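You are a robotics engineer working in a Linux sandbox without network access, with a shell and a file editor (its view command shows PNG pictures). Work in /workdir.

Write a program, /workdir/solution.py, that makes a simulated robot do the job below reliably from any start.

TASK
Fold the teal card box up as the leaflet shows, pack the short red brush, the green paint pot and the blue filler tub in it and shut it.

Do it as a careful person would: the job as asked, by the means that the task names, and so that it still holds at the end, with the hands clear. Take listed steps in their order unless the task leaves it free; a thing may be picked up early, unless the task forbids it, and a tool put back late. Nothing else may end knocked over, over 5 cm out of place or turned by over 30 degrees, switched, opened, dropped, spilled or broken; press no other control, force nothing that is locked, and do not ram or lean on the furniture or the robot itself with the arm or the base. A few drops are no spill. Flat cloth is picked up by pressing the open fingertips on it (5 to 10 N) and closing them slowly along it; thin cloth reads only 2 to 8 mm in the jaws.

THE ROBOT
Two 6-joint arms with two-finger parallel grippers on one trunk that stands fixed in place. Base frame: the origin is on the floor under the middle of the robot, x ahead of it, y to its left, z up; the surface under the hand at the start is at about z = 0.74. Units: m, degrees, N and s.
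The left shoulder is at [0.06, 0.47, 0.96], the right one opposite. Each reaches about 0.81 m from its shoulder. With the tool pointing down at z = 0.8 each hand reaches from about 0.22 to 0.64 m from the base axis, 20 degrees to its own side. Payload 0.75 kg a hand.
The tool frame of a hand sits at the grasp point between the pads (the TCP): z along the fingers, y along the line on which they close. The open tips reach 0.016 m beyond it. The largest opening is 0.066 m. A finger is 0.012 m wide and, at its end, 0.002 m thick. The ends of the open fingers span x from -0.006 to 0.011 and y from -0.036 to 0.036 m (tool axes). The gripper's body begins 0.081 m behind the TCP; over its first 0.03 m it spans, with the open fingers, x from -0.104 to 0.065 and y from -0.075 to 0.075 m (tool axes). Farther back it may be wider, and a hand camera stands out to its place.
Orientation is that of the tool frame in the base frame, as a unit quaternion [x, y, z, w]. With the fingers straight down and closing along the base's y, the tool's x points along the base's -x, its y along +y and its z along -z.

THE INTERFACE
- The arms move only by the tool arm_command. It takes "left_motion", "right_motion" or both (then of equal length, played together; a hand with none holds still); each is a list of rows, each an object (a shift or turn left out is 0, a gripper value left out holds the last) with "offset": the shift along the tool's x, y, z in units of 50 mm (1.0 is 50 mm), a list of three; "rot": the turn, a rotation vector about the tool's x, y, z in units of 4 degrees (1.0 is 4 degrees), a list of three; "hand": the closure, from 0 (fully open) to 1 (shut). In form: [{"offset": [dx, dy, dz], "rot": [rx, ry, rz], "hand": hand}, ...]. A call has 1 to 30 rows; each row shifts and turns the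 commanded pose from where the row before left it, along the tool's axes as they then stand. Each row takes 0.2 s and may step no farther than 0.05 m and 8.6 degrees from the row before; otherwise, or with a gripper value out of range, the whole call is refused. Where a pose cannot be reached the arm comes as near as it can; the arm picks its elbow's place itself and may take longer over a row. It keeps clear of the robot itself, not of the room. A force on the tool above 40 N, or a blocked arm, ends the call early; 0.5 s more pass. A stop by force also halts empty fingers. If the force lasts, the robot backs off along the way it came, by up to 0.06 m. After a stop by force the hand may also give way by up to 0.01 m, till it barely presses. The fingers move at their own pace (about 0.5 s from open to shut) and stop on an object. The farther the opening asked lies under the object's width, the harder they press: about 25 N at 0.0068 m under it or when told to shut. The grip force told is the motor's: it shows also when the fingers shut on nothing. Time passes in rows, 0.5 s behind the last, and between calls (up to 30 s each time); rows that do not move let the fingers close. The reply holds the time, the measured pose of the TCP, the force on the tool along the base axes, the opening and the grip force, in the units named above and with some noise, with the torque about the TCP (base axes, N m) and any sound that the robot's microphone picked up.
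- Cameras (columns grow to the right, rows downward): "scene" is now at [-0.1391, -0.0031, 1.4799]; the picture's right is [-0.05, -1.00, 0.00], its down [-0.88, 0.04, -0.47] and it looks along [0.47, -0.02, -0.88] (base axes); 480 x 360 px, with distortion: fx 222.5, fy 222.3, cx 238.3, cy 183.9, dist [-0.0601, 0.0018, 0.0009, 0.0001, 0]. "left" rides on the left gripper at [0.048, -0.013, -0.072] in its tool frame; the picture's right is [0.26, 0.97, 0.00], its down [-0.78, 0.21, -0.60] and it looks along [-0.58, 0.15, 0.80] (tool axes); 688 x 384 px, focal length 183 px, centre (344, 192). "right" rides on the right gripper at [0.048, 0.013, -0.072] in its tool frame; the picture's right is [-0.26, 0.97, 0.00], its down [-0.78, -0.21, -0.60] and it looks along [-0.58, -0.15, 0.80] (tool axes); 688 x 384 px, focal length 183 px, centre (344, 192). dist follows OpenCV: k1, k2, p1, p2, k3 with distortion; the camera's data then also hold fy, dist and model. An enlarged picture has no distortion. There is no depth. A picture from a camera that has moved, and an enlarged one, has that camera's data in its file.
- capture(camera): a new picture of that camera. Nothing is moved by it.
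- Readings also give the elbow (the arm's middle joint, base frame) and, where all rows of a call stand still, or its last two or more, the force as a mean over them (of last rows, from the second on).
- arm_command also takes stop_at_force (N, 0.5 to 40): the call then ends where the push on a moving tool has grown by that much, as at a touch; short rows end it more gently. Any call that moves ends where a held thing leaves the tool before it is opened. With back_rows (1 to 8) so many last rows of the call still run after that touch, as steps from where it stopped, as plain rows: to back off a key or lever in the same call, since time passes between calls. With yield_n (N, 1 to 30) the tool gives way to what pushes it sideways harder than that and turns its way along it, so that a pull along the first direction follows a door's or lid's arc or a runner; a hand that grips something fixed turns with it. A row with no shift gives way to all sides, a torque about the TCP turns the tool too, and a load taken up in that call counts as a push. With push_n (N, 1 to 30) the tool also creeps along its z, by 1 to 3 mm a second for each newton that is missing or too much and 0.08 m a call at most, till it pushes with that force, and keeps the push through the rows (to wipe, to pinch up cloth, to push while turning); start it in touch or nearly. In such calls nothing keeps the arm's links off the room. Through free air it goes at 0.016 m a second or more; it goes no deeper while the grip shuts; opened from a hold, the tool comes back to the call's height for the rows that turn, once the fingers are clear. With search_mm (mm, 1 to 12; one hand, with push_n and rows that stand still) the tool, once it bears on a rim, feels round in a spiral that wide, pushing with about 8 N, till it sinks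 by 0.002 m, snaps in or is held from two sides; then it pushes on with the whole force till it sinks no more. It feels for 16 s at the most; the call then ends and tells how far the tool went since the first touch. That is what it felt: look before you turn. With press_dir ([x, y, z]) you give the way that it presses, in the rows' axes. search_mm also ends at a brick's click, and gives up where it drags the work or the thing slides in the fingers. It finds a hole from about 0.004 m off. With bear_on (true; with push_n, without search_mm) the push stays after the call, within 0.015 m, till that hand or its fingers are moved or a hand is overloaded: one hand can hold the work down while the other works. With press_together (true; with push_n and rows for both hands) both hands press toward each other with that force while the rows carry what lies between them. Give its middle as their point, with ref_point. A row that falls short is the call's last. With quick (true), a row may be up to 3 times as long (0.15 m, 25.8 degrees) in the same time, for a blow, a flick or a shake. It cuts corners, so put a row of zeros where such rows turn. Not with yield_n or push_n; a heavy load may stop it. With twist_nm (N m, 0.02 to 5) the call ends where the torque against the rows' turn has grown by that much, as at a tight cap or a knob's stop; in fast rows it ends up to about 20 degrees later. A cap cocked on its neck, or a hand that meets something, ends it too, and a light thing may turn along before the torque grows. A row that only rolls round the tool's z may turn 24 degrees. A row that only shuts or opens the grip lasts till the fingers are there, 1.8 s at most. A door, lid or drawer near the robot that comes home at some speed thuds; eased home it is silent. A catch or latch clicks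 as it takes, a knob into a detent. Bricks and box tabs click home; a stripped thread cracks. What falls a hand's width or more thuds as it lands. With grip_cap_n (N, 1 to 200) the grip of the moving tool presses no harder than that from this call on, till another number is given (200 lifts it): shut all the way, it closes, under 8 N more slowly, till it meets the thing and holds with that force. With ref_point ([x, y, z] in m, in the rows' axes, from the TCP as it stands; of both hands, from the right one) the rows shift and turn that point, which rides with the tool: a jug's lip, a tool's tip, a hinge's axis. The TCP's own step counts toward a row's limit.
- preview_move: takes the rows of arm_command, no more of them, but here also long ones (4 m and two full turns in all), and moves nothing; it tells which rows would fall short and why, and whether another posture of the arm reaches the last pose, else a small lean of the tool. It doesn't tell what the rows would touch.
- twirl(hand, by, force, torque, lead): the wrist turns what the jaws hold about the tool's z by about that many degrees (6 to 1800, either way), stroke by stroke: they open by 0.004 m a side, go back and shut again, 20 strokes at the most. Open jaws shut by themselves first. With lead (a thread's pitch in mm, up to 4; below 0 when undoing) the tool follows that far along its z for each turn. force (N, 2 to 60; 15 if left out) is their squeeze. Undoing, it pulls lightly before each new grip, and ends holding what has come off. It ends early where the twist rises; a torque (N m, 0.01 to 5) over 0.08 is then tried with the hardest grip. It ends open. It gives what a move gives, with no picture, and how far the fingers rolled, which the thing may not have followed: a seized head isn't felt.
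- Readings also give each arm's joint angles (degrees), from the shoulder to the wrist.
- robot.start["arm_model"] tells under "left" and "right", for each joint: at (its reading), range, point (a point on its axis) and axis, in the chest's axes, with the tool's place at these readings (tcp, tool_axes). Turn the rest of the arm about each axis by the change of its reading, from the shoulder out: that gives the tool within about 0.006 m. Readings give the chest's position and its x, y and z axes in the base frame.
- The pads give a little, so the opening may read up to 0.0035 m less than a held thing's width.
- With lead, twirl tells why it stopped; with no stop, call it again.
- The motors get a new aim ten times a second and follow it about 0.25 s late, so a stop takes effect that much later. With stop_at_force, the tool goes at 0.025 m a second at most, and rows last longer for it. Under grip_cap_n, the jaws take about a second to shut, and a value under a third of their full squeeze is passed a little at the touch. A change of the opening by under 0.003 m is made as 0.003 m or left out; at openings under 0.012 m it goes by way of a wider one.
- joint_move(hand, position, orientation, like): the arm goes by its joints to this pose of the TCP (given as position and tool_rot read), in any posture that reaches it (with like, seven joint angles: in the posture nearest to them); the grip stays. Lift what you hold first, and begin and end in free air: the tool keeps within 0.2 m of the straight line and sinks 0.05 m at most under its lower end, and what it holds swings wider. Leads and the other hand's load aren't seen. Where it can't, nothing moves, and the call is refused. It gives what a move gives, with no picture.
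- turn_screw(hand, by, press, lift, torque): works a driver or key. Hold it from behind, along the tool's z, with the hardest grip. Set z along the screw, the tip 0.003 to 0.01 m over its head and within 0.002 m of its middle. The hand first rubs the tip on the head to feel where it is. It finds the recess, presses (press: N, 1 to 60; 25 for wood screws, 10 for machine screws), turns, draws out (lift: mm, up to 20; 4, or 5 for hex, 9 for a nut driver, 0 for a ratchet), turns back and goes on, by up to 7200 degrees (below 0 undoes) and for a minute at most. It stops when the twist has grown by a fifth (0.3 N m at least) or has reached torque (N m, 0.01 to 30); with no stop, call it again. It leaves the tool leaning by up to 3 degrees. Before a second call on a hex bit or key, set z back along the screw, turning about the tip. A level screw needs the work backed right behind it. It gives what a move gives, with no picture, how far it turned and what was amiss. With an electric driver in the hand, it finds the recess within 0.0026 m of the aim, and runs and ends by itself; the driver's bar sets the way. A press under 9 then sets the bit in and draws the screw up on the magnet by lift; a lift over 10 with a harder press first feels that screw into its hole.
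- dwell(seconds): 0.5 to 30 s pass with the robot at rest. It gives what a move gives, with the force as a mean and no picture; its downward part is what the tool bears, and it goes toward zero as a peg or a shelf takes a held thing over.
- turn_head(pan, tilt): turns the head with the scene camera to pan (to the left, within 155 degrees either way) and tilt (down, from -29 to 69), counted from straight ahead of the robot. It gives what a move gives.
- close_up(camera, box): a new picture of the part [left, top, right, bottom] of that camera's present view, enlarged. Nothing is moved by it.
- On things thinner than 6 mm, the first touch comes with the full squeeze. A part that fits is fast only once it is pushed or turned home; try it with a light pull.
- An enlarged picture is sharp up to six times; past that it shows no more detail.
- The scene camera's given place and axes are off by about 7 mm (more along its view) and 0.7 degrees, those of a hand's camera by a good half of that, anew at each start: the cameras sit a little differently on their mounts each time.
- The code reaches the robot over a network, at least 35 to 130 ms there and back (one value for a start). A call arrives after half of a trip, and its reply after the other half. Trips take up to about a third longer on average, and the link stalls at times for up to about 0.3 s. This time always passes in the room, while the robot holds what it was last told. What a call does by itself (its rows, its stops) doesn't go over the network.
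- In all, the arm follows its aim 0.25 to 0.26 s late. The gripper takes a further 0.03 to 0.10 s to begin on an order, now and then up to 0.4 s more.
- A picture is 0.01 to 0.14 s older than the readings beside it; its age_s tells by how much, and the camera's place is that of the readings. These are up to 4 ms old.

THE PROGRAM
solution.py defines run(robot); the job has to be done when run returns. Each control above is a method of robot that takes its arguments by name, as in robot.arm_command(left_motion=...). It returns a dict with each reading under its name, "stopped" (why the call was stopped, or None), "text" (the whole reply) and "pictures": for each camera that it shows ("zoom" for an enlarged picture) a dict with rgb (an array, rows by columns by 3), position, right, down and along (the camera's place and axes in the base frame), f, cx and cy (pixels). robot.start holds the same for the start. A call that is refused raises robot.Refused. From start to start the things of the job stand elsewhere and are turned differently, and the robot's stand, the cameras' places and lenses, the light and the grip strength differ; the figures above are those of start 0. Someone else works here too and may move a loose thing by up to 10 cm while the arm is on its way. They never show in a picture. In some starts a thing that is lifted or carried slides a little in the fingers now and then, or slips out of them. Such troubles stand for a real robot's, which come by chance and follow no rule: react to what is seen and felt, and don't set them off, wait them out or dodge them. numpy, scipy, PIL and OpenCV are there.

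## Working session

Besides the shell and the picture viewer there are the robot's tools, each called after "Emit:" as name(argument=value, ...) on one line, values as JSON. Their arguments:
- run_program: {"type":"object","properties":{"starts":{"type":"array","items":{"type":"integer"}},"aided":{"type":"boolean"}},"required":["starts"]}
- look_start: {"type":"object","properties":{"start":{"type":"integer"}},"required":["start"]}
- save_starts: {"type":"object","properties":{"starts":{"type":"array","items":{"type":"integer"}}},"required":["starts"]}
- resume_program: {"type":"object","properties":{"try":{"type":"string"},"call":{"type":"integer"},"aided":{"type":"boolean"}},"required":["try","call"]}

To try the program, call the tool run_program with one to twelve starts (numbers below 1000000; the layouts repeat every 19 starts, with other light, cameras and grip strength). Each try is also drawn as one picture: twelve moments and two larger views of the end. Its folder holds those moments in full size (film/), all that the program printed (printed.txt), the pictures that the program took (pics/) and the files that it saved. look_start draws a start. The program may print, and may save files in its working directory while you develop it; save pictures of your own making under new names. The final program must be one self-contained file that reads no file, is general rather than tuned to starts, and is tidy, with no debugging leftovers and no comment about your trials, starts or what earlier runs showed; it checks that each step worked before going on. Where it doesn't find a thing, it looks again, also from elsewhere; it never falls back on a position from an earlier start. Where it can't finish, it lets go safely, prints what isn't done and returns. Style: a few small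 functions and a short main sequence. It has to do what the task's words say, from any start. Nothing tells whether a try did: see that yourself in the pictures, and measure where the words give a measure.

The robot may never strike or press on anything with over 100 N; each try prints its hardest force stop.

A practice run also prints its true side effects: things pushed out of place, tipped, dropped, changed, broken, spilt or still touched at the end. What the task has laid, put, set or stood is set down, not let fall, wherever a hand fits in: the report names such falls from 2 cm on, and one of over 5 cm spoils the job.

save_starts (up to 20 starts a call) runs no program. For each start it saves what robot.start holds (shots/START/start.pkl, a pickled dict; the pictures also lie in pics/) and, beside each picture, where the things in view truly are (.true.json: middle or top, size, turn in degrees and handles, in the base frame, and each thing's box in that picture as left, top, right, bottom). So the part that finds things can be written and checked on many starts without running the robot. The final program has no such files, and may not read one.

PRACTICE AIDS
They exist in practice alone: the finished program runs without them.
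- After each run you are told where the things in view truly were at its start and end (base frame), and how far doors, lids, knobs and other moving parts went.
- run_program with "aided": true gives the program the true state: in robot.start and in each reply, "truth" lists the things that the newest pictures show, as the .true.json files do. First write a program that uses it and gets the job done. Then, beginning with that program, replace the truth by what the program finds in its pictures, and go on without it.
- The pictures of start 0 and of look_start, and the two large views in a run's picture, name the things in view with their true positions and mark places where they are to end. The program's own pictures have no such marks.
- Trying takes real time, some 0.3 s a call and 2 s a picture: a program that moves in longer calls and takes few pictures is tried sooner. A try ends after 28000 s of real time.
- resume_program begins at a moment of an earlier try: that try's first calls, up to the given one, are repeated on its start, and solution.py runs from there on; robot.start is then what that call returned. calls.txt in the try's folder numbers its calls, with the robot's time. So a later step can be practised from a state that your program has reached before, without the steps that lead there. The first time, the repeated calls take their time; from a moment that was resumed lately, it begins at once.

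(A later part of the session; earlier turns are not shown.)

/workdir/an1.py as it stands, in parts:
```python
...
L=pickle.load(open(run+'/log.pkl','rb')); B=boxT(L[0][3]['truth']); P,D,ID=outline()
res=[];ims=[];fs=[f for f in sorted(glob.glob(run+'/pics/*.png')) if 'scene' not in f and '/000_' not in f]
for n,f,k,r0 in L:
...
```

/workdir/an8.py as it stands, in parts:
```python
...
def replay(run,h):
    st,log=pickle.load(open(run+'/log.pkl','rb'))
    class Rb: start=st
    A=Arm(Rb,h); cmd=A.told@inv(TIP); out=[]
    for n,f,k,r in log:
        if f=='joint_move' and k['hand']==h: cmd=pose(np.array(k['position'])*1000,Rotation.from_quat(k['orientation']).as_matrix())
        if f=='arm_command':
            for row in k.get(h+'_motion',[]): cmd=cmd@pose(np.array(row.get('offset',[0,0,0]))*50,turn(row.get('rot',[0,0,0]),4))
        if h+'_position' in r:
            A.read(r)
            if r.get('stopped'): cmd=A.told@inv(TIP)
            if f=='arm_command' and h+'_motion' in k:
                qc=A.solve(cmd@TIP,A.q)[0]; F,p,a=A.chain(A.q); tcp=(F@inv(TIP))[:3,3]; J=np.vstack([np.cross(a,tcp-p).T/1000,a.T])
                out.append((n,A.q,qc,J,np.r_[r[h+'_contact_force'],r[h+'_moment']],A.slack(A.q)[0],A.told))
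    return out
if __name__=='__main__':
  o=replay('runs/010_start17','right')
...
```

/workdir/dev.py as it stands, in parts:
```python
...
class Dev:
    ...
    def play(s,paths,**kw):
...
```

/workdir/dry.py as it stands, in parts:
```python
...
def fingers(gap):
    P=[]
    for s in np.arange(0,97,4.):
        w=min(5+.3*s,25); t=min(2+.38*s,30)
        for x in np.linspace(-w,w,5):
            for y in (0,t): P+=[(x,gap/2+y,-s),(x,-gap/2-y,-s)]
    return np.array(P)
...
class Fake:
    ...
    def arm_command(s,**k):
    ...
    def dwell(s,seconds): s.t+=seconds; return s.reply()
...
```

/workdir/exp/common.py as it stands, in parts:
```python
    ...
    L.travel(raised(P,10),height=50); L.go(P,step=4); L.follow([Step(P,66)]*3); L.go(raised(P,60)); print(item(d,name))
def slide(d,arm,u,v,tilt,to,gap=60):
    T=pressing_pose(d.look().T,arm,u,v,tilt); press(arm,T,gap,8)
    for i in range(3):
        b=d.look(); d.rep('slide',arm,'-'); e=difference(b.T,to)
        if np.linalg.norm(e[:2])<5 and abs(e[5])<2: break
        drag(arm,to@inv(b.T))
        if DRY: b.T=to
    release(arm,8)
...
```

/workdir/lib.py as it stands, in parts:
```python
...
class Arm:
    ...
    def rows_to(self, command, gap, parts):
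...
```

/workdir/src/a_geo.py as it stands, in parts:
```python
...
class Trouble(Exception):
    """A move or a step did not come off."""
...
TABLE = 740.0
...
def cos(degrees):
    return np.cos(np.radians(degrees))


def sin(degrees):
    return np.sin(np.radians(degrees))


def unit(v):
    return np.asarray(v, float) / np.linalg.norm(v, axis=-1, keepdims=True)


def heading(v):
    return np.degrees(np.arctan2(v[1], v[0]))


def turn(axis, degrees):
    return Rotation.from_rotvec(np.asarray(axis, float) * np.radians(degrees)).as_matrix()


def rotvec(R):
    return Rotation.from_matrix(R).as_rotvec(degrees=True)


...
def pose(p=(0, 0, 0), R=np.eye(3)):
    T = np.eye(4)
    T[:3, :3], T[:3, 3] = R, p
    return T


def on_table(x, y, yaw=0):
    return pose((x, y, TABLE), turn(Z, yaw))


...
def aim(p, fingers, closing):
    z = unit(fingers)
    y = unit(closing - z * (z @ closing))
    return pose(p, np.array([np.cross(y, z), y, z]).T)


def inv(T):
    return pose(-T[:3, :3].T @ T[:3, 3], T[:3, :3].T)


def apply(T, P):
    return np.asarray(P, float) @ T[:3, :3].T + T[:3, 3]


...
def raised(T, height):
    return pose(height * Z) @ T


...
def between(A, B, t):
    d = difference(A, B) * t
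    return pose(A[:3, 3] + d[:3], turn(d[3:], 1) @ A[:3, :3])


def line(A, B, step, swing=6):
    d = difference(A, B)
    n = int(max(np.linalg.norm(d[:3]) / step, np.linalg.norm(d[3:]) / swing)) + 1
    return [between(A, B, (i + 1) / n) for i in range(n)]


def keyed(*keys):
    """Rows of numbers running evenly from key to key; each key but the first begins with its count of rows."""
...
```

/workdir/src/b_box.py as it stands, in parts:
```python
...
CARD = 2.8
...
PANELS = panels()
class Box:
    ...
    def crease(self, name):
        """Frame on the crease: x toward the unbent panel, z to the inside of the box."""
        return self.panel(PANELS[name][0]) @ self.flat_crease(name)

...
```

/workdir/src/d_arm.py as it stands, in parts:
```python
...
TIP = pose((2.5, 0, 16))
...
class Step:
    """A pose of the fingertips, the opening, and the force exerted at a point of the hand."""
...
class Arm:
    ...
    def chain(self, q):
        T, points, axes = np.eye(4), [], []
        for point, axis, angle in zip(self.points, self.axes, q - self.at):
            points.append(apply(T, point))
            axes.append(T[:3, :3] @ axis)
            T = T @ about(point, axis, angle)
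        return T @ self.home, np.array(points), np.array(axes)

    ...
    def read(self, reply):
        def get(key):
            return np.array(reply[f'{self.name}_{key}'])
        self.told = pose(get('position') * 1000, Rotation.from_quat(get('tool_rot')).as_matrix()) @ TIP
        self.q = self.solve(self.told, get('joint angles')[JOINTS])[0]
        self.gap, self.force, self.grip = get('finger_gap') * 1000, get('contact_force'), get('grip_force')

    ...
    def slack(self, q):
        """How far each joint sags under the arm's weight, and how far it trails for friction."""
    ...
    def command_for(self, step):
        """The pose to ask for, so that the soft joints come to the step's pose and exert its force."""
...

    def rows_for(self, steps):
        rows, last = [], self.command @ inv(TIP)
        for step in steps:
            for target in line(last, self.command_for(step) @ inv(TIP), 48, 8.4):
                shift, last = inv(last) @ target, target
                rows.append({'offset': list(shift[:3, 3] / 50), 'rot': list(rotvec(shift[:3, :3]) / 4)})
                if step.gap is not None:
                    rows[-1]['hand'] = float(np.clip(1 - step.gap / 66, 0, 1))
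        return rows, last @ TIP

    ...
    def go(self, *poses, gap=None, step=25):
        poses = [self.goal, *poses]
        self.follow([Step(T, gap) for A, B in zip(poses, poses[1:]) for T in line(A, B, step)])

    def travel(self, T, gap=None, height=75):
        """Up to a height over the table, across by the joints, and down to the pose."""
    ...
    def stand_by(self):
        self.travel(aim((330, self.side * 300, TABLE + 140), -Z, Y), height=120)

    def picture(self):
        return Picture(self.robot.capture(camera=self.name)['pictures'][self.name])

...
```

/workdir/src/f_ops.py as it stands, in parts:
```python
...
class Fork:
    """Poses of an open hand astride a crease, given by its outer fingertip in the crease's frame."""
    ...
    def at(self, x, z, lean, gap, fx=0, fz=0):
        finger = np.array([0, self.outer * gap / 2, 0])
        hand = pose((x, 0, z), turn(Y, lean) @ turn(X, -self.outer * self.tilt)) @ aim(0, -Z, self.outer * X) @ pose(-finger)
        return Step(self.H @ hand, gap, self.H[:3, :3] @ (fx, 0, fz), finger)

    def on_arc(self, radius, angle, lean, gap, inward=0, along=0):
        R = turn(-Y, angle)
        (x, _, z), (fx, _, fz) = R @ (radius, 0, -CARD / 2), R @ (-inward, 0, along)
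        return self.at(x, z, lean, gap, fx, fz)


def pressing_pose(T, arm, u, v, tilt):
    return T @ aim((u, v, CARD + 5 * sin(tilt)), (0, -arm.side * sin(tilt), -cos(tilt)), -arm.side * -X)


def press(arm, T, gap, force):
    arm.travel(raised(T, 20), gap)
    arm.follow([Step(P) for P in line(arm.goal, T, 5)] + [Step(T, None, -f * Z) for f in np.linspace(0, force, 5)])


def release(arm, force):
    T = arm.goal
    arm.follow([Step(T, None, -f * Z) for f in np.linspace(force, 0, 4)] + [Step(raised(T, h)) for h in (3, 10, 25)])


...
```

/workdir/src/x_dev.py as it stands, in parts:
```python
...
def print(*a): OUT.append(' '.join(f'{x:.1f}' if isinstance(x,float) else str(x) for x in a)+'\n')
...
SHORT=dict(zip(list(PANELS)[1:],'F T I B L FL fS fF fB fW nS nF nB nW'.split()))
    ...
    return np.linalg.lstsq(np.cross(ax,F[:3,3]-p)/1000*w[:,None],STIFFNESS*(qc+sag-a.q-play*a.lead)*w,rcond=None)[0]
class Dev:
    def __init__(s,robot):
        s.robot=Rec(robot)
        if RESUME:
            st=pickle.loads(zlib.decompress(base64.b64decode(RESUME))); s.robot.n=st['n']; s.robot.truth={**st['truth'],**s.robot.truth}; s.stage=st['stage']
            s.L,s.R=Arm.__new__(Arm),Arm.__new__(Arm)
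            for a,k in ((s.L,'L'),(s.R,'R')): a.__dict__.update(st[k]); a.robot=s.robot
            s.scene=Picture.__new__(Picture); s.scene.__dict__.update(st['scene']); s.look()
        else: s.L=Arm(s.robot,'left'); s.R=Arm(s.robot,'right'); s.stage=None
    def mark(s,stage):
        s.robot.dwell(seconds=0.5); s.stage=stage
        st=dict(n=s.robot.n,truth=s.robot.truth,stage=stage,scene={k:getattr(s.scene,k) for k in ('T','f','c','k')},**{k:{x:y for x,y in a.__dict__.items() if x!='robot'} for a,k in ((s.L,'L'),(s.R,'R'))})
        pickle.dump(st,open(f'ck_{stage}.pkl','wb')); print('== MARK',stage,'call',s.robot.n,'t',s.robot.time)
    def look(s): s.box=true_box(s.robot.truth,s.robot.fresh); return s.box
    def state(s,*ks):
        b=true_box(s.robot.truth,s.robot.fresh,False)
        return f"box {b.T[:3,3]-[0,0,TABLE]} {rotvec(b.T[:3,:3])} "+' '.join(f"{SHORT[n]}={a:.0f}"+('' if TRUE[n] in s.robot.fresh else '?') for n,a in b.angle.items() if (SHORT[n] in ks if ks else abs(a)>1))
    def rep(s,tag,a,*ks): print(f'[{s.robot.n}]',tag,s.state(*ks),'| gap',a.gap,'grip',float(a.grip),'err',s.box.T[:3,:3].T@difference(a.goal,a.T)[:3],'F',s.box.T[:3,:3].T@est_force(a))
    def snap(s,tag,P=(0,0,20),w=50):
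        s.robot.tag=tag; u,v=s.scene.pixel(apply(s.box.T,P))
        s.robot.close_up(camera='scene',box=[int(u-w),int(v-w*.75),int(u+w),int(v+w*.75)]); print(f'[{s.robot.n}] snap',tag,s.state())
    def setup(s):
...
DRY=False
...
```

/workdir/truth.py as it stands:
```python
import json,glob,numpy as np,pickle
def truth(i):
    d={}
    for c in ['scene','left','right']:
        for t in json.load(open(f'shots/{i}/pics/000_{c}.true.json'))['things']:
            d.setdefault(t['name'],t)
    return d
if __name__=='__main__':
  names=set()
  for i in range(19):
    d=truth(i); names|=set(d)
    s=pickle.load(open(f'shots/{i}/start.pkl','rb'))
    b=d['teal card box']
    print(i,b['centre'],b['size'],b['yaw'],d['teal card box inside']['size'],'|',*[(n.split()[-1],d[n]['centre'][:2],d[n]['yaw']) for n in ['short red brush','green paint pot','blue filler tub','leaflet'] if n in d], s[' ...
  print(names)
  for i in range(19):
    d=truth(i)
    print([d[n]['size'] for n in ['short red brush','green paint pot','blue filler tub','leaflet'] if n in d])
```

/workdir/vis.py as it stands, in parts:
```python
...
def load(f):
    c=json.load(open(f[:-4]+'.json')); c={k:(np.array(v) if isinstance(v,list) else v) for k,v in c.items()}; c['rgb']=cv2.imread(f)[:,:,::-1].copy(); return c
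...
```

Emit:
resume_program(try="017_start0", call=40, aided=true)

```text
start 0: the program ran to its end; ended at 175 s after 53 calls; force stops 0; side effects: kit box is still touched; picture: runs/018_start0/film.png
truly, at the start (base frame, m): teal card box middle [0.324, -0.05, 0.741], turned -160.0 degrees; short red brush middle [0.38, 0.311, 0.748], turned -38.0 degrees; teal card box inside top [0.325, -0.051, 0.743], turned -160.0 degrees; green paint pot middle [0.413, 0.16, 0.757], turned 0.0 degrees; blue filler tub middle [0.491, 0.271, 0.754], turned 42.0 degrees; teal card box left front ear middle [0.388, 0.093, 0.742], turned to -0.0 degrees (shut 90.0, open 0.0); teal card box inner wall middle [0.269, 0.101, 0.742], turned to -0.0 degrees (shut 90.0, open 0.0); teal card box wall top middle [0.278, 0.077, 0.742], turned to -0.0 degrees (shut 90.0, open 0.0); teal card box right side middle [0.222, -0.087, 0.741], turned to 0.0 degrees (shut 90.0, open 0.0); leaflet middle [0.644, 0.089, 0.873], turned -90.0 degrees; teal card box front wall middle [0.287, 0.053, 0.742], turned to 0.0 degrees (shut 90.0, open 0.0); teal card box back wall middle [0.362, -0.152, 0.741], turned to 0.0 degrees (shut 90.0, open 0.0); teal card box right front ear middle [0.183, 0.018, 0.742], turned to 0.0 degrees (shut 90.0, open 0.0); teal card box right back ear middle [0.259, -0.189, 0.741], turned to 0.0 degrees (shut 90.0, open 0.0); teal card box left side middle [0.427, -0.012, 0.741], turned to 0.0 degrees (shut 90.0, open 0.0); teal card box left back ear middle [0.464, -0.114, 0.742], turned to 0.0 degrees (shut 90.0, open 0.0)
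truly, at the end (base frame, m): teal card box middle [0.327, -0.034, 0.741], turned -177.0 degrees; short red brush middle [0.38, 0.311, 0.748], turned -38.0 degrees; teal card box inside top [0.327, -0.035, 0.743], turned -177.0 degrees; green paint pot middle [0.289, 0.228, 0.757], turned 0.0 degrees; blue filler tub middle [0.491, 0.271, 0.754], turned 42.0 degrees; teal card box right side middle [0.218, -0.039, 0.742], turned to 0.4 degrees (shut 90.0, open 0.0); teal card box left back ear middle [0.442, -0.136, 0.742], turned to 0.4 degrees (shut 90.0, open 0.0); teal card box left side middle [0.436, -0.028, 0.742], turned to 0.5 degrees (shut 90.0, open 0.0); teal card box front wall middle [0.321, 0.076, 0.742], turned to 0.2 degrees (shut 90.0, open 0.0); teal card box back wall middle [0.333, -0.143, 0.741], turned to 0.1 degrees (shut 90.0, open 0.0); teal card box wall top middle [0.32, 0.101, 0.742], turned to -0.0 degrees (shut 90.0, open 0.0); teal card box right front ear middle [0.212, 0.072, 0.742], turned to 0.3 degrees (shut 90.0, open 0.0); teal card box right back ear middle [0.224, -0.148, 0.742], turned to 0.5 degrees (shut 90.0, open 0.0); teal card box inner wall middle [0.318, 0.127, 0.742], turned to -0.0 degrees (shut 90.0, open 0.0); teal card box left front ear middle [0.43, 0.084, 0.742], turned to 0.3 degrees (shut 90.0, open 0.0); teal card box left lid wing middle [0.438, -0.244, 0.742], turned to 0.2 degrees (shut 90.0, open 0.0)
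truly, parts that move: teal card box left front ear turns from 90 (shut) to 0 (open) degrees: -0 at the start, -0 to 0.3 on the way, 0.3 at the end; teal card box inner wall turns from 90 (shut) to 0 (open) degrees: -0 at the start, -0 to -0 on the way, -0 at the end; teal card box wall top turns from 90 (shut) to 0 (open) degrees: -0 at the start, -0 to -0 on the way, -0 at the end; teal card box right side turns from 90 (shut) to 0 (open) degrees: 0 at the start, 0 to 0.5 on the way, 0.4 at the end; teal card box front wall turns from 90 (shut) to 0 (open) degrees: 0 at the start, 0 to 0.2 on the way, 0.2 at the end; teal card box back wall turns from 90 (shut) to 0 (open) degrees: 0 at the start, 0 to 0.2 on the way, 0.1 at the end; teal card box right front ear turns from 90 (shut) to 0 (open) degrees: 0 at the start, 0 to 0.3 on the way, 0.3 at the end; teal card box right back ear turns from 90 (shut) to 0 (open) degrees: 0 at the start, 0 to 0.5 on the way, 0.5 at the end
```

```bash
cd /workdir && ./o; ls runs | tail -2
```

```text
[42] press box [318.4 -38.3   0.2] [ 0.1  0.  16. ]  | gap 49.9 grip 0.1 err [ 0.1 -0.   0.6] F [-0.8 -0.4 -6.8]
[43] drag (30, -60, 0) box [343.3 -88.9   0.2] [ 0.1 -0.  15.3]  | gap 49.9 grip 0.0 err [-1.6  1.2  1. ] F [-0.8 -0.6 -5.9]
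[44] rel box [343.3 -89.    0.2] [ 0.1 -0.  15.3]  | gap 50.0 grip 0.1 err [ 0.7  0.1 -0.8] F [ 2.4  1.6 -4.4]
[46] press box [343.7 -88.4   0.2] [ 0.1 -0.  15.2]  | gap 49.9 grip 0.0 err [1.  0.2 1.1] F [ -2.4  -1.6 -12.3]
[47] drag (0, 60, 0) box [347.  -34.1   0.2] [-0.  -0.  14.2]  | gap 49.9 grip 0.0 err [ 3.1 -6.2  1.2] F [  0.9   3.2 -13.1]
[48] rel box [346.2 -31.7   0.2] [-0.  -0.  14.3]  | gap 50.0 grip 0.0 err [1.9 1.  2.3] F [-1.7 -1.3  0.8]
[50] pivot box [346.4 -32.    0.3] [-0.   0.  14.2]  | gap 29.9 grip 0.6 err [-0.1 -1.7  2.1] F [-0.8  3.3 -6. ]
[52] press box [346.4 -32.1  -0. ] [ 0.1 -0.  14.2]  | gap 50.0 grip 0.3 err [-0.1 -1.7 -0. ] F [-2.   0.1 -8.6]
[53] turn box [337.  -27.2   0.1] [ 0.1 -0.   8.1]  | gap 50.8 grip 1.8 err [ 0.8 -2.9  0.1] F [ -1.2   0.5 -10.7]
[53] turn box [337.  -27.2   0.1] [ 0.1 -0.   8.1]  | gap 29.9 grip 0.6 err [-0.1 -1.7  2.1] F [-0.8  3.3 -6. ]
== MARK square call 56 t 126.2
[58] pressed box [336.9 -27.1   0.1] [0.  0.  8.1]  | gap 39.8 grip 0.0 err [-1.9 -2.1  1.4] F [ -1.2   6.8 -21.3]
[61] down box [336.8 -27.1   0.1] [0.1 0.  8.1] fS=0 | gap 59.2 grip 0.0 err [-1.4 -0.1  0.7] F [ 2.9  2.1 -7.3]
[62] touch box [336.8 -27.1   0.1] [0.1 0.  8.1] fS=0 | gap 61.4 grip 3.3 err [-1.3  0.5  0.9] F [-9.  -2.1 -2.1]
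[63] snap touch box [336.8 -27.1   0.1] [0.1 0.  8.1] 
[65] 6 box [336.8 -27.1   0.1] [ 0.1 -0.   8.1] fS=3 | gap 61.7 grip 4.4 err [-1.7  0.4  0.2] F [-5.1  1.2 -2.4]
[66] 12 box [336.5 -27.2   0.1] [ 0.1 -0.   8. ] fS=8 | gap 61.7 grip 4.5 err [-2.   0.  -0.3] F [-7.2 -0.2 -0.5]
[67] 20 box [335.  -28.4   0.1] [0.1 0.  7.1] fS=11 | gap 61.7 grip 4.3 err [-3.6 -2.4 -3.9] F [-7.2  0.1 -0.2]
[68] 30 box [334.1 -28.9   0. ] [0.1 0.1 6.8] fS=0 | gap 59.9 grip 0.0 err [-25.7  17.3  -6.1] F [-1.2 -2.8  8.1]
[72] down box [334.1 -28.9   0. ] [0.1 0.1 6.8] fS=0 | gap 59.8 grip 0.0 err [-0.3 -1.7  0.4] F [-1.9 -1.4 -0.4]
[73] touch box [334.1 -28.9   0. ] [0.1 0.1 6.8] fS=0 | gap 61.4 grip 3.9 err [-1.5  0.3  1. ] F [-11.3  -2.4  -1.1]
[74] snap touch box [334.1 -28.9   0. ] [0.1 0.1 6.8] 
[76] 6 box [334.1 -28.9  -0. ] [0.1 0.1 6.8] fS=2 | gap 61.9 grip 5.2 err [-1.9  0.1 -0.2] F [-9.8 -1.   2.3]
[77] 12 box [334.  -28.9   0. ] [0.1 0.1 6.7] fS=6 | gap 61.9 grip 5.2 err [-1.8  0.3 -1.3] F [-11.   -1.8   1.5]
[78] 20 box [332.7 -29.7  -0. ] [0.2 0.1 6.1] fS=10 | gap 61.9 grip 5.2 err [-2.2 -1.4 -4.3] F [-10.1  -0.5  -0.6]
[79] 30 box [331. -31.   0.] [0.1 0.1 5.2] fS=14 | gap 62.3 grip 4.9 err [-2.9 -4.9 -8.2] F [-11.5  -1.5   1.4]
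[80] 40 box [330.2 -31.6   0. ] [0.1 0.1 4.7] fS=0 | gap 59.9 grip 0.0 err [-32.   17.3 -10.9] F [-1.7 -3.9  9.1]
[84] down box [330.2 -31.6   0.1] [0.1 0.  4.7] fS=0 | gap 59.2 grip 0.1 err [-0.3 -2.5  0.6] F [-0.5 -0.1 -3.7]
[85] touch box [330.2 -31.6   0.1] [0.1 0.  4.7] fS=0 | gap 62.1 grip 5.3 err [-1.8 -0.5  1.4] F [-12.3  -1.4  -2.7]
[86] snap touch box [330.1 -31.6   0.1] [0.1 0.  4.7] 
[88] 6 box [330.  -31.7  -0. ] [0.1 0.1 4.6] fS=2 | gap 62.1 grip 5.1 err [-1.9 -0.6  0.1] F [-10.6   0.3  -1. ]
[89] 12 box [329.8 -31.8  -0. ] [0.1 0.1 4.6] fS=7 | gap 62.5 grip 6.3 err [-2.1 -0.9 -0.5] F [-12.1  -0.9  -1. ]
[90] 20 box [329.1 -32.1   0.1] [0.1 0.  4.3] fS=11 | gap 62.5 grip 6.2 err [-2.  -1.8 -3.6] F [-14.   -2.3  -0.1]
[91] 30 box [327.2 -33.4  -0. ] [0.1 0.1 3.3] fS=15 | gap 62.3 grip 5.6 err [-2.4 -4.6 -7.5] F [-12.7  -0.8  -1.3]
[92] 40 box [326.9 -33.7   0.1] [0.1 0.  3.1] fS=0 | gap 59.9 grip 0.0 err [-36.8  18.1 -12.2] F [ 1.1 -0.6  5.2]
Traceback (most recent call last):
  File "solution.py", line 558, in run
    try: experiment(d)
         ~~~~~~~~~~^^^
  File "solution.py", line 607, in experiment
    lift(d,R,'far side',-65,45.2,-Y,tilt=10,G=60,t=7,up=4); R.stand_by(); release(L,22); d.mark('far')
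    ~~~~^^^^^^^^^^^^^^^^^^^^^^^^^^^^^^^^^^^^^^^^^^^^^^^^^^
  File "solution.py", line 590, in lift
    else: raise Trouble('no lift')
          ^^^^^^^^^^^^^^^^^^^^^^^^
<run_path>.Trouble: no lift

017_start0
018_start0
```

```bash
cd /workdir && ls runs/018_start0/pics | head -20; ./v last 2 1 063_z 064_r
```

```text
083_zoom.json
083_zoom.png
084_right.json
084_right.png
096_zoom.json
096_zoom.png
097_right.json
097_right.png
109_zoom.json
109_zoom.png
110_right.json
110_right.pngTraceback (most recent call last):
  File "/workdir/mont.py", line 17, in <module>
    mont(fs,int(sys.argv[2]),'pics/m.png',float(sys.argv[3])); print(run,len(fs))
    ~~~~^^^^^^^^^^^^^^^^^^^^^^^^^^^^^^^^^^^^^^^^^^^^^^^^^^^^^
  File "/workdir/mont.py", line 4, in mont
    h=max(i.shape[0] for i in ims); w=max(i.shape[1] for i in ims)
ValueError: max() iterable argument is empty
```

View /workdir/pics/m.png

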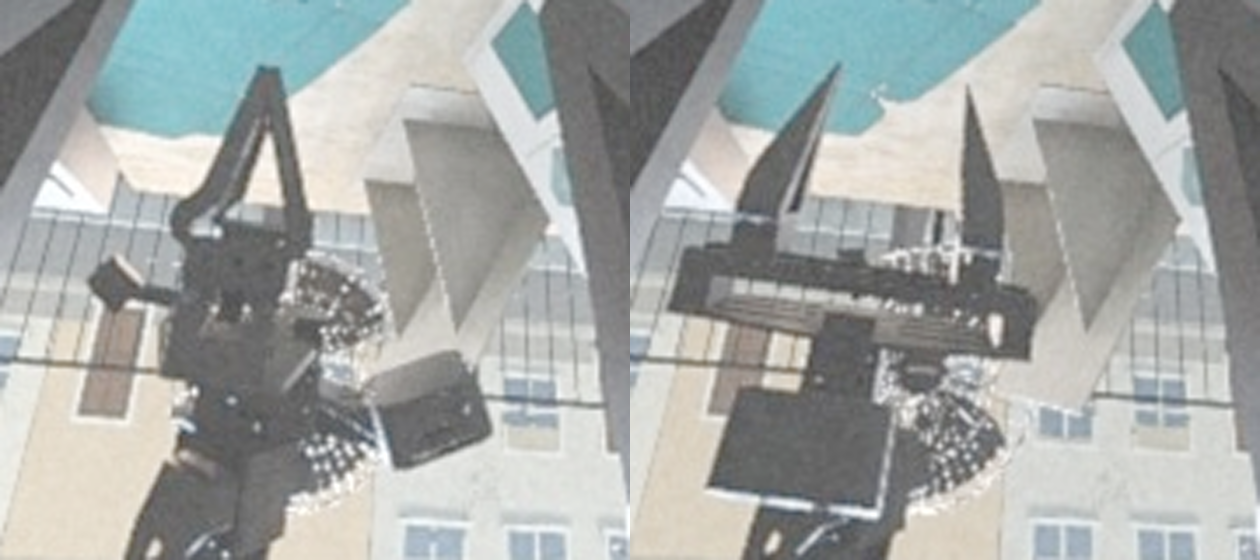

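```bash
cd /workdir && sed -n '36,66p' runs/018_start0/calls.txt | tr '\n' ';'; echo; tail -1 runs/018_start0/calls.txt; ls runs/017_start0/pics | grep png | tr '\n' ' '; ./v last 2 1 083_z 084_r
```

```text
36 74.0 s arm_command;37 76.8 s arm_command;38 78.8 s arm_command;39 82.9 s arm_command;40 84.0 s dwell;41 90.3 s arm_command;42 92.7 s arm_command;43 95.0 s arm_command;44 97.0 s arm_command;45 99.8 s arm_command;46 102.3 s arm_command;47 104.7 s arm_command;48 106.7 s arm_command;49 110.3 s arm_command;50 112.8 s arm_command;51 116.0 s arm_command;52 118.4 s arm_command;53 121.1 s arm_command;54 123.1 s arm_command;55 125.2 s arm_command;56 126.2 s dwell;57 128.9 s arm_command;58 131.4 s arm_command;59 135.2 s arm_command;60 136.8 s arm_command;61 137.9 s arm_command;62 139.9 s arm_command;63 139.9 s close_up;64 140.0 s capture;65 141.4 s arm_command;66 142.8 s arm_command;
93 174.9 s arm_command
000_left.png 000_right.png 000_scene.png 004_scene.png 006_zoom.png 007_right.png 010_right.png 012_right.png 015_right.png 019_zoom.png 020_left.png 022_left.png 025_left.png 027_left.png 060_zoom.png 061_right.png 073_zoom.png 074_right.png 087_zoom.png 088_right.png runs/018_start0 2
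```

View /workdir/pics/m.png

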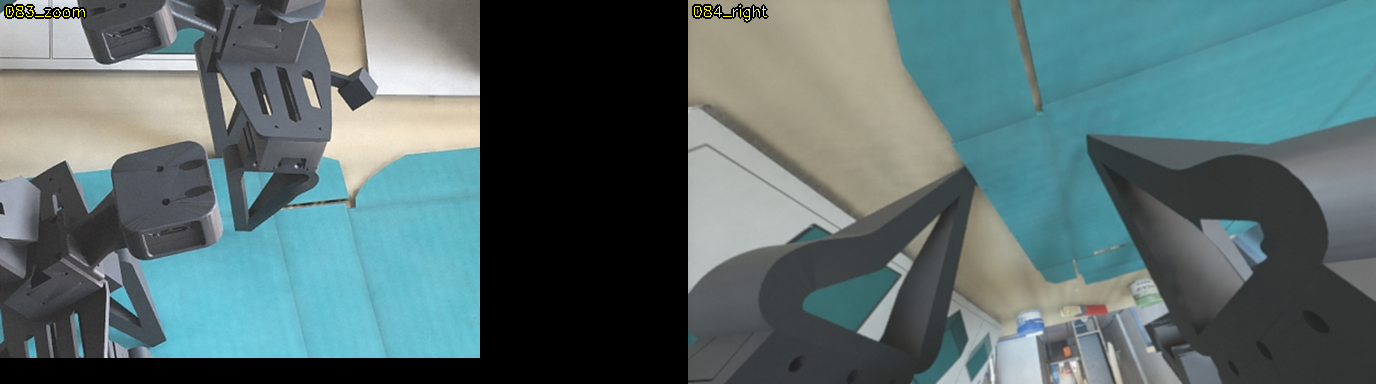

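```bash
cd /workdir && python3 - <<'E'
s=open('src/d_arm.py').read()
a=s.index('    def rows_for'); b=s.index('    def go(')
s=s[:a]+'''    def rows_to(self, command, gap, count):
        start, rows = self.command @ inv(TIP), []
        poses = [between(start, command @ inv(TIP), i / count) for i in range(count + 1)]
        for A, B in zip(poses, poses[1:]):
            shift = inv(A) @ B
            rows.append({'offset': list(shift[:3, 3] / 50), 'rot': list(rotvec(shift[:3, :3]) / 4)})
            if gap is not None:
                rows[-1]['hand'] = float(np.clip(1 - gap / 66, 0, 1))
        self.command = command
        return rows

    def follow(self, steps):
        play({self: steps})

'''+s[b:]
s+='''def play(paths):
    """Take one arm or both through their steps, in time with each other."""
    rows, before = {arm: [] for arm in paths}, {arm: (arm.command, arm.aimed) for arm in paths}
    try:
        for steps in zip(*paths.values()):
            commands = [arm.command_for(step) for arm, step in zip(paths, steps)]
            count = max(len(line(arm.command @ inv(TIP), T @ inv(TIP), 48, 8.4)) for arm, T in zip(paths, commands))
            for arm, step, T in zip(paths, steps, commands):
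                rows[arm] += arm.rows_to(T, step.gap, count)
    except Trouble:
        for arm in paths:
            arm.command, arm.aimed = before[arm]
        raise
    for i in range(0, len(rows[arm]), 30):
        reply = arm.robot.arm_command(**{f'{arm.name}_motion': rows[arm][i:i + 30] for arm in paths})
        for arm in paths:
            arm.read(reply)
        if reply['stopped']:
            for arm in paths:
                arm.command, arm.aimed = arm.chain(arm.q - arm.slack(arm.q)[0])[0], arm.q
            raise Trouble(f'a move was stopped: {reply["stopped"]}')


'''
open('src/d_arm.py','w').write(s)
E
cat > v <<'E'
#!/usr/bin/env python3
# v run cols scale callnumbers/tags...
import sys,glob,os,pickle,cv2,numpy as np
def pictures(run):
    st,log=pickle.load(open(run+'/log.pkl','rb'))
    fs=sorted([f for f in glob.glob(run+'/pics/*.png') if not os.path.basename(f).startswith('000')],key=lambda f:int(os.path.basename(f).split('_')[0]))
    ls=[l for l in log if l[1] in('capture','close_up')]
    return list(zip(ls,fs[len(fs)-len(ls):]))
def find(r): return sorted(glob.glob('runs/*'))[-1] if r=='last' else sorted(glob.glob(f'runs/{r}*'))[-1]
if __name__=='__main__':
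    run=find(sys.argv[1]); cols,scale=int(sys.argv[2]),float(sys.argv[3]); sel=sys.argv[4:]; T=[]
    for (n,f,k,d),fn in pictures(run):
        cam='z' if f=='close_up' else k['camera'][0]
        if any(s in(str(n),d['tag'],d['tag']+':'+cam,cam,'all') for s in sel):
            i=cv2.imread(fn); i=cv2.resize(i,None,fx=scale,fy=scale,interpolation=cv2.INTER_AREA)
            for c,w in((0,3),((0,255,255),1)): cv2.putText(i,f"{n} {d['tag']}",(4,16),0,.5,c,w)
            T.append(i)
    h,w=max(i.shape[0] for i in T),max(i.shape[1] for i in T); T=[np.pad(i,((0,h-i.shape[0]),(0,w-i.shape[1]),(0,0))) for i in T]
    while len(T)%cols: T.append(T[0]*0)
    cv2.imwrite('pics/m.png',np.vstack([np.hstack(T[i:i+cols]) for i in range(0,len(T),cols)])); print(run,len(T))
E
cat > exp/f3.py <<'E'
def experiment(d):
    L,R=d.L,d.R; N=22; name='far side'; k='fS'; Lp=45.2; G=56
    press(L,pressing_pose(d.look().T,L,-10,0,36),40,N); hold=L.goal
    for t,S,tilt,up in ((10,14,0,5),(10,18,0,6),(25,14,0,5),(10,14,8,5)):
        print('--',t,S,tilt,up)
        H=d.look().crease(name)@pose((0,-65,0)); f=Fork(H,-Y,tilt); z0=-1.4+1+5*abs(sin(tilt))+2*sin(t); A=R
        both=lambda steps:play({A:steps,L:[Step(hold,None,-N*Z-0.7*s.force*[1,1,0]) for s in steps]})
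        A.travel(f.at(Lp+5,25,t,G).T,G); A.go(f.at(Lp+5,z0+3,t,G).T,step=5)
        A.follow([f.at(Lp+5,z0,t,G,0,-F) for F in (1,3,3)]); d.rep('down',A,k)
        both([f.at(x,z0,t,G,-s,-F) for x,s,F in keyed((Lp+5,0,3),(4,Lp,5,3),(4,Lp,S,2))]); d.rep('touch',A,k)
        last=0
        for a in (8,16,24,32,40):
            both([f.on_arc(Lp,x,t,G,S,up) for x in np.linspace(last,a,4)[1:]]); d.rep(a,A,k); last=a
            if a>15 and d.look().angle[name]<a/4 and not DRY: break
        else:
            both([f.on_arc(Lp,a,t,G,s,up) for s in (S*.7,S*.4,0)]); d.rep('eased',A,k)
            A.go(f.on_arc(Lp+10,a,t,G).T); d.rep('off',A,k); break
        both([Step(raised(A.goal,10))]*2)
    release(L,N)
E
./mk f3 018 square
```

```text
018_start0 call 56
```

Emit:
resume_program(try="018_start0", call=56, aided=true)

```text
start 0: the program ran to its end; ended at 151 s after 14 calls; force stops 0; side effects: none; picture: runs/019_start0/film.png
truly, at the start (base frame, m): teal card box middle [0.324, -0.05, 0.741], turned -160.0 degrees; short red brush middle [0.38, 0.311, 0.748], turned -38.0 degrees; teal card box inside top [0.325, -0.051, 0.743], turned -160.0 degrees; green paint pot middle [0.413, 0.16, 0.757], turned 0.0 degrees; blue filler tub middle [0.491, 0.271, 0.754], turned 42.0 degrees; teal card box left front ear middle [0.388, 0.093, 0.742], turned to -0.0 degrees (shut 90.0, open 0.0); teal card box inner wall middle [0.269, 0.101, 0.742], turned to -0.0 degrees (shut 90.0, open 0.0); teal card box wall top middle [0.278, 0.077, 0.742], turned to -0.0 degrees (shut 90.0, open 0.0); teal card box right side middle [0.222, -0.087, 0.741], turned to 0.0 degrees (shut 90.0, open 0.0); leaflet middle [0.644, 0.089, 0.873], turned -90.0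 degrees; teal card box front wall middle [0.287, 0.053, 0.742], turned to 0.0 degrees (shut 90.0, open 0.0); teal card box back wall middle [0.362, -0.152, 0.741], turned to 0.0 degrees (shut 90.0, open 0.0); teal card box right front ear middle [0.183, 0.018, 0.742], turned to 0.0 degrees (shut 90.0, open 0.0); teal card box right back ear middle [0.259, -0.189, 0.741], turned to 0.0 degrees (shut 90.0, open 0.0); teal card box left side middle [0.427, -0.012, 0.741], turned to 0.0 degrees (shut 90.0, open 0.0); teal card box left back ear middle [0.464, -0.114, 0.742], turned to 0.0 degrees (shut 90.0, open 0.0)
truly, at the end (base frame, m): teal card box middle [0.335, -0.029, 0.741], turned -173.0 degrees; short red brush middle [0.38, 0.311, 0.748], turned -38.0 degrees; teal card box inside top [0.336, -0.031, 0.743], turned -173.0 degrees; green paint pot middle [0.289, 0.228, 0.757], turned 0.0 degrees; blue filler tub middle [0.491, 0.271, 0.754], turned 42.0 degrees; teal card box left back ear middle [0.456, -0.124, 0.747], turned to 0.4 degrees (shut 90.0, open 0.0); teal card box left side middle [0.443, -0.016, 0.747], turned to 13.3 degrees (shut 90.0, open 0.0); teal card box right side middle [0.227, -0.042, 0.742], turned to 0.4 degrees (shut 90.0, open 0.0); teal card box front wall middle [0.322, 0.08, 0.742], turned to 0.2 degrees (shut 90.0, open 0.0); teal card box back wall middle [0.348, -0.137, 0.741], turned to 0.0 degrees (shut 90.0, open 0.0); teal card box wall top middle [0.319, 0.105, 0.742], turned to -0.0 degrees (shut 90.0, open 0.0); teal card box right front ear middle [0.214, 0.069, 0.742], turned to 0.3 degrees (shut 90.0, open 0.0); teal card box right back ear middle [0.24, -0.15, 0.742], turned to 0.5 degrees (shut 90.0, open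 0.0); teal card box inner wall middle [0.316, 0.13, 0.742], turned to -0.0 degrees (shut 90.0, open 0.0); teal card box left front ear middle [0.43, 0.095, 0.747], turned to 0.3 degrees (shut 90.0, open 0.0); teal card box left lid wing middle [0.46, -0.232, 0.742], turned to 0.2 degrees (shut 90.0, open 0.0)
truly, parts that move: teal card box left front ear turns from 90 (shut) to 0 (open) degrees: -0 at the start, -0 to 0.3 on the way, 0.3 at the end; teal card box inner wall turns from 90 (shut) to 0 (open) degrees: -0 at the start, -0 to -0 on the way, -0 at the end; teal card box wall top turns from 90 (shut) to 0 (open) degrees: -0 at the start, -0 to -0 on the way, -0 at the end; teal card box right side turns from 90 (shut) to 0 (open) degrees: 0 at the start, 0 to 0.5 on the way, 0.4 at the end; teal card box front wall turns from 90 (shut) to 0 (open) degrees: 0 at the start, 0 to 0.2 on the way, 0.2 at the end; teal card box back wall turns from 90 (shut) to 0 (open) degrees: 0 at the start, 0 to 0.2 on the way, 0 at the end; teal card box right front ear turns from 90 (shut) to 0 (open) degrees: 0 at the start, 0 to 0.3 on the way, 0.3 at the end; teal card box right back ear turns from 90 (shut) to 0 (open) degrees: 0 at the start, 0 to 0.5 on the way, 0.5 at the end
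```

```bash
cd /workdir && ./o
```

```text
-- 10 14 0 5
[61] down box [337.  -27.5   0.2] [-0.  -0.   8.1] fS=0 | gap 56.0 grip 0.1 err [-1.5  1.5 -0. ] F [ 2.   1.4 -5.8]
[62] touch box [336.9 -27.6   0.2] [-0.  -0.   8.1] fS=0 | gap 59.0 grip 7.5 err [-2.7  2.3  0.9] F [-16.6  -3.5   1.6]
[63] 8 box [336.9 -27.7   0.2] [-0.   0.   7.9] fS=9 | gap 59.2 grip 7.6 err [-3.1  2.2  2.3] F [-13.2  -0.7  -1.8]
[64] 16 box [336.4 -27.9   0.2] [-0.  -0.   7.7] fS=13 | gap 59.2 grip 8.2 err [-3.   1.4 -0.1] F [-14.4  -1.3  -3.2]
[65] 24 box [336.  -28.4   0.1] [-0.   0.   7.3] fS=16 | gap 59.2 grip 7.7 err [-2.8  0.2 -3.4] F [-15.1  -1.6  -4.4]
[66] 32 box [335.4 -28.7   0.1] [-0.   0.1  6.9] fS=25 | gap 58.9 grip 7.5 err [-3.2 -0.9 -2.7] F [-14.7  -1.5  -5.5]
[67] 40 box [335.3 -28.7   0.1] [ 0.  -0.   6.9] fS=36 | gap 58.5 grip 5.7 err [-3.5 -0.9 -0.8] F [-15.7  -3.2  -5.4]
[68] eased box [335.3 -28.8   0.2] [-0.  -0.   6.9] fS=13 | gap 56.0 grip 0.0 err [-11.    9.    2.4] F [ 0.8 -0.7  3.2]
[69] off box [335.3 -28.8   0.2] [-0.  -0.   6.9] fS=13 | gap 56.0 grip 0.0 err [ 1.9 -3.5  0.3] F [ 1.3  1.7 -4.3]
```

```bash
cd /workdir && cat > src/f_ops.py <<'E'
# ---------------------------------------------------------------- hand movements

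class Fork:
    """Poses of an open hand astride a crease, given by one fingertip in the crease's frame."""

    def __init__(self, H, camera, tilt=0, finger=1):
        self.H, self.tilt, self.finger = H, tilt, finger
        self.outer = np.sign(H[:3, 1] @ camera)

    def at(self, x, z, lean, gap, fx=0, fz=0):
        tip = np.array([0, self.finger * self.outer * gap / 2, 0])
        hand = pose((x, 0, z), turn(Y, lean) @ turn(X, -self.outer * self.tilt)) @ aim(0, -Z, self.outer * X)
        return Step(self.H @ hand @ pose(-tip), gap, self.H[:3, :3] @ (fx, 0, fz), tip)

    def on_edge(self, length, angle, lean, gap, inward=0, along=0, overlap=0):
        """The fingertip at the edge of a panel bent by an angle, or past the edge by an overlap."""
        R = turn(-Y, angle)
        x, _, z = R @ (length, 0, -CARD / 2) - turn(-Y, max(angle, 90 - lean)) @ X * overlap
        fx, _, fz = R @ (-inward, 0, along)
        return self.at(x, z, lean, gap, fx, fz)

    def angle_of(self, arm):
        x, _, z = apply(inv(self.H) @ arm.T, (0, self.finger * self.outer * arm.gap / 2, 0))
        return heading((x, z)) + np.degrees(CARD / 2 / np.hypot(x, z))


class Holder:
    """A hand that pins the box to the table."""

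    def __init__(self, arm, T, force, gap):
        self.arm, self.T, self.force = arm, T, force
        arm.travel(raised(T, 20), gap)
        arm.follow([Step(P) for P in line(arm.goal, T, 5)] + [self.step(share) for share in np.linspace(0, 1, 5)])

    def step(self, share=1, against=np.zeros(3)):
        return Step(self.T, None, -share * self.force * Z - 0.7 * against * [1, 1, 0])

    def against(self, arm, steps):
        play({arm: steps, self.arm: [self.step(1, step.force) for step in steps]})

    def drag(self, shift):
        path = line(self.T, pose(shift) @ self.T, 10)
        self.T, pull = path[-1], 0.35 * self.force * unit(shift)
        self.arm.follow([Step(T, None, pull - self.force * Z) for T in path] + [self.step()] * 2)

    def leave(self):
        self.arm.follow([self.step(share) for share in (0.6, 0.3, 0)] + [Step(raised(self.T, h)) for h in (3, 10, 25)])


class Job:
    def pin(self, arm, u, v, tilt, force=22, gap=40):
        lean = (0, -arm.side * sin(tilt), -cos(tilt))
        return Holder(arm, self.box.T @ aim((u, v, CARD + 5 * sin(tilt)), lean, arm.side * X), force, gap)

    def break_in(self, holder, arm, fork, name, length, push, top, lean=10, gap=60):
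        """Lift a flat panel by friction: the fingertip pushes on its edge and carries it up round the crease."""
        floor = 2 * sin(lean) + 5 * sin(fork.tilt) - 0.4
        arm.travel(fork.at(length + 5, 25, lean, gap).T, gap)
        arm.follow([fork.at(length + 5, z, lean, gap, 0, -down) for z, down in
                    keyed((20, 0), (4, floor + 3, 0), (1, floor, 1), (2, floor, 3))])
        self.rep('down', arm, name)  #dev
        holder.against(arm, [fork.at(x, floor, lean, gap, -inward, -down) for x, inward, down in
                             keyed((length + 5, 0, 3), (4, length, 5, 3), (4, length, push, 2))])
        self.rep('touch', arm, name)  #dev
        holder.against(arm, [fork.on_edge(length, angle, lean, gap, push * inward, push * along) for angle, inward, along in
                             keyed((2, 1, 0.3), (5, 16, 1, 0.45), (4, 28, 1, 0.35), (7, top, 0.75, 0.25), (8, top, 0.75, 0.25))])
        self.rep('up', arm, name)  #dev
        holder.against(arm, [fork.on_edge(r, top, lean, gap, push * inward) for r, inward in
                             keyed((length, 0.5), (2, length + 2, 0), (2, length + 14, 0))])
        self.rep('off', arm, name)  #dev
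        self.box.angle[name] = 0.45 * (top - 11)

    def sweep(self, holder, arm, fork, name, length, top, overlap=12, lean=20):
        """Get a fingertip behind a raised panel, fold it over and hold it there while the crease sets."""
        start = self.box.angle[name]
        low = length * sin(start) - overlap
        arm.follow([fork.at(x, z, lean, 50) for x, z in keyed(
            (length + 10, 35), (4, length + 8, max(low, 3)), (4, length * cos(start) - overlap * sin(lean), max(low, 3)))])
        self.rep('under', arm, name)  #dev
        path = keyed((start + 3, lean, 50, 2), (10, 85, lean, 36, 4.5), (10, top, lean, 24, 6))
        holder.against(arm, [fork.on_edge(length, a, t, gap, 0, along, overlap) for a, t, gap, along in path])
        self.rep(f'top {fork.angle_of(arm):.0f}', arm, name)  #dev
        more = np.clip(top - fork.angle_of(arm), -8, 15)
        holder.against(arm, [fork.on_edge(length, top + more, lean, 24, 0, 6, overlap)] * 2)
        self.rep(f'top {fork.angle_of(arm):.0f}', arm, name)  #dev
        self.snap('top')  #dev
        self.robot.dwell(seconds=7)
        holder.against(arm, [fork.on_edge(length, a, lean, 24, 0, along, overlap) for a, along in keyed((top, 5), (7, 72, 0))])
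        self.rep('rest', arm, name)  #dev
        self.box.angle[name] = 0.665 * (top - 11)

    def carry_by_wall(self, arm, name, camera, to):
        """Take the box by a standing wall and slide it to a place."""
        fork = Fork(self.box.crease(name), camera)
        x, _, z = turn(-Y, self.box.angle[name]) @ X * 28
        grip = fork.at(x, z, 0, 0).T
        arm.travel(raised(grip, 35), 30)
        arm.follow([Step(T) for T in line(arm.goal, grip, 12)] + [Step(grip, 0)] * 3)
        self.rep('gripped', arm, name)  #dev
        grip = to @ inv(self.box.T) @ grip
        arm.follow([Step(T) for T in line(arm.goal, grip, 12, 3)] + [Step(grip)] * 2 + [Step(grip, 24)] * 3)
        arm.go(raised(grip, 45))
        self.box.T = to

    def fold_ear(self, holder, arm, name, top=143):
        """Push an ear round its upright crease with the shut fingers."""
        H = self.box.crease(name)
        hand = self.box.T @ aim(0, (0, -arm.side * sin(20), -cos(20)), -Y)
        finger = np.array([(a * (5 + 0.3 * s), b * (2 + 0.38 * s), -s) for a in (1, -1) for b in (1, -1) for s in (0, 26)])
        finger = finger @ hand[:3, :3].T

        def behind(angle, clear=0, force=0):
            along, _, normal = (H[:3, :3] @ turn(-Y, angle)).T
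            tip = H[:3, 3] + 38 * along - normal * ((finger @ normal).max() + CARD / 2 + clear)
            return Step(pose((*tip[:2], TABLE + 18), hand[:3, :3]), 0, force * normal)
        start = self.box.angle[name]
        arm.travel(behind(start, 12).T, 0)
        arm.follow([behind(*key) for key in keyed((start, 12, 0), (2, start, 0, 0.5), (18, top, 0, 1.5))])
        self.rep('top', arm, name, PANELS[name][0])  #dev
        self.snap('ear')  #dev
        self.robot.dwell(seconds=7)
        arm.follow([behind(*key) for key in keyed((top, 0, 1), (7, 80, 3, 0))])
        arm.go(raised(arm.goal, 45))
        self.rep('rest', arm, name, PANELS[name][0])  #dev
        self.box.angle[name] = 0.665 * (top - 11)

    def roll_front(self, holder, arm):
        """Stand the front wall up and roll its inner wall over the ears, one finger leading and one backing the wall."""
        fork = Fork(self.box.crease('front wall'), -X, finger=-1)
        start = self.box.angle['front wall']

        def rolled(bend, lean, force):
            R = turn(-Y, 90 + bend)
            x, _, z = 45.3 * Z + turn(-Y, bend / 2) @ Z * 6.7 + R @ (32, 0, -CARD / 2 - 2 * max(cos(bend), 0))
            gap = (2 - x) / cos(lean) if bend >= 90 else 60 - bend * 0.2
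            fx, _, fz = R @ Z * force
            return fork.at(x, z, lean, gap, fx * (bend < 90), fz)
        x, z = 100 * cos(start) + 8, 100 * sin(start) - 18
        arm.travel(fork.at(x + 5, z, 20, 60).T, 60, height=110)
        holder.against(arm, [fork.at(*key) for key in keyed((x, z, 20, 60, 0), (6, 40, 72, 20, 60, -1.5), (6, 4, 83, 20, 60, -3))])
        self.rep('upright', arm)  #dev
        self.snap('upright')  #dev
        for keys in (((0, 20, 4), (7, 45, 20, 7)), ((45, 20, 7), (7, 90, 20, 6)), ((90, 20, 6), (7, 130, 12, 6)), ((130, 12, 6), (6, 160, 3, 4)), ((160, 3, 4), (4, 178, 0, 0))):
            holder.against(arm, [rolled(*key) for key in keyed(*keys)[1:]])
            self.rep(f'roll {keys[1][1]}', arm)  #dev
            self.snap('roll', (0, 70, 20))  #dev
        arm.follow([Step(arm.goal, 0)] * 4)
        self.rep('squeezed', arm)  #dev
        self.box.angle.update({'front wall': 90, 'wall top': 90, 'inner wall': 90})


E
python3 - <<'E'
s=open('/workdir/src/x_dev.py').read()
s=s.replace("class Dev:","class Dev(Job):").replace("if (SHORT[n] in ks if ks","if (n in ks if ks")
s=s.replace("print(f'[{s.robot.n}] snap',tag,s.state())","0")
open('/workdir/src/x_dev.py','w').write(s)
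s=open('/workdir/exp/common.py').read()
open('/workdir/exp/common.py','w').write(s[:s.index('def slide')])
E
cat > exp/f4.py <<'E'
def wall(d,name,u,v,hold):
    L,R=d.L,d.R
    d.look(); h=d.pin(L,u,hold,36); d.look(); d.rep('pinned',L,'-')
    fork=lambda:Fork(d.look().crease(name)@pose((0,v*(1 if 'far' in name else -1),0)),-Y,8)
    d.break_in(h,R,fork(),name,45.2,14,58,lean=8 if 'near' in name else 10); d.snap('broken'); R.picture()
    d.sweep(h,R,fork(),name,45.2,143); R.picture(); R.go(raised(R.goal,40)); h.leave(); L.stand_by()
def experiment(d):
    L,R=d.L,d.R
    if DRY: d.setup(); d.box.T=on_table(337,-27,8)
    wall(d,'far side',-15,-60,-5); d.look(); d.carry_by_wall(R,'far side',-Y,on_table(372,-40,-6)); R.stand_by(); d.mark('far')
    wall(d,'near side',25,0,55); d.look(); d.carry_by_wall(R,'near side',-Y,on_table(335,-20,0)); d.mark('sides')
    d.look(); h=d.pin(R,0,-30,32,20)
    for n in ('far front ear','near front ear'): d.look(); d.fold_ear(h,L,n)
    d.h=h; d.mark('ears')
    d.break_in(h,L,Fork(d.look().crease('front wall'),-X),'front wall',97,8,75); d.rep('broken',L); d.look(); d.mark('front')
    d.roll_front(h,L); L.follow([Step(L.goal,30)]*4); d.rep('open',L); L.picture(); L.go(raised(L.goal,50)); h.leave(); d.snap('end'); d.mark('rolled')
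E
./mk f4; ./dry.py 0
```

```text
  !! right follow:360/travel:374/setup:675/experiment:702 J5=20 q [ 47.  18. 117.  42.  20.  60.]
  !! right follow:360/travel:374/setup:675/experiment:702 J5=20 q [48. 44. 68. 18. 83. 23.]
[0. 0. 0. 0. 0. 0. 0. 0. 0. 0. 0. 0.]
[0. 0. 0. 0. 0. 0. 0. 0. 0. 0. 0. 0.]
  !! left follow:360/travel:374/__init__:488/pin:509 J5=19 q [ 57.  40.  94.  50.  19. -69.]
  !! left follow:360/__init__:489/pin:509/wall:696 J5=17 q [ 57.  43.  94.  56.  17. -75.]
  !! right follow:360/travel:374/break_in:514/wall:698 reach=25 maxx=49 q [ 41.  58.  49.  12.  78. -59.]
  !! right follow:360/break_in:515/wall:698/experiment:703 maxx=49 q [ 41.  60.  49.  13.  75. -60.]
  !! left against:495/break_in:518/wall:698/experiment:703 J5=17 maxx=49 q [ 57.  43.  94.  56.  17. -75.]
  !! left against:495/break_in:521/wall:698/experiment:703 J5=17 maxx=54 q [ 57.  43.  94.  56.  17. -75.]
  !! left against:495/break_in:524/wall:698/experiment:703 J5=17 q [ 57.  43.  94.  56.  17. -75.]
^^^^^^^^^^^^^^^^^^^^^^^^^^^
  File "/workdir/solution.py", line 360, in follow
    play({self: steps})
    ~~~~^^^^^^^^^^^^^^^
  File "/workdir/solution.py", line 439, in play
    commands = [arm.command_for(step) for arm, step in zip(paths, steps)]
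                ~~~~~~~~~~~~~~~^^^^^^
  File "/workdir/./dry.py", line 64, in cf
    r=old(a,step); fake.steps.append((a,step.T,step.gap,a.aimed)); return r
  File "/workdir/solution.py", line 341, in command_for
    q = self.joints_for(step.T, self.aimed)
  File "/workdir/solution.py", line 304, in joints_for
    raise Trouble(f'the {self.name} hand cannot reach {T[:3, 3].round()}')
solution.Trouble: the right hand cannot reach [462. -70. 785.]

 time 67
```

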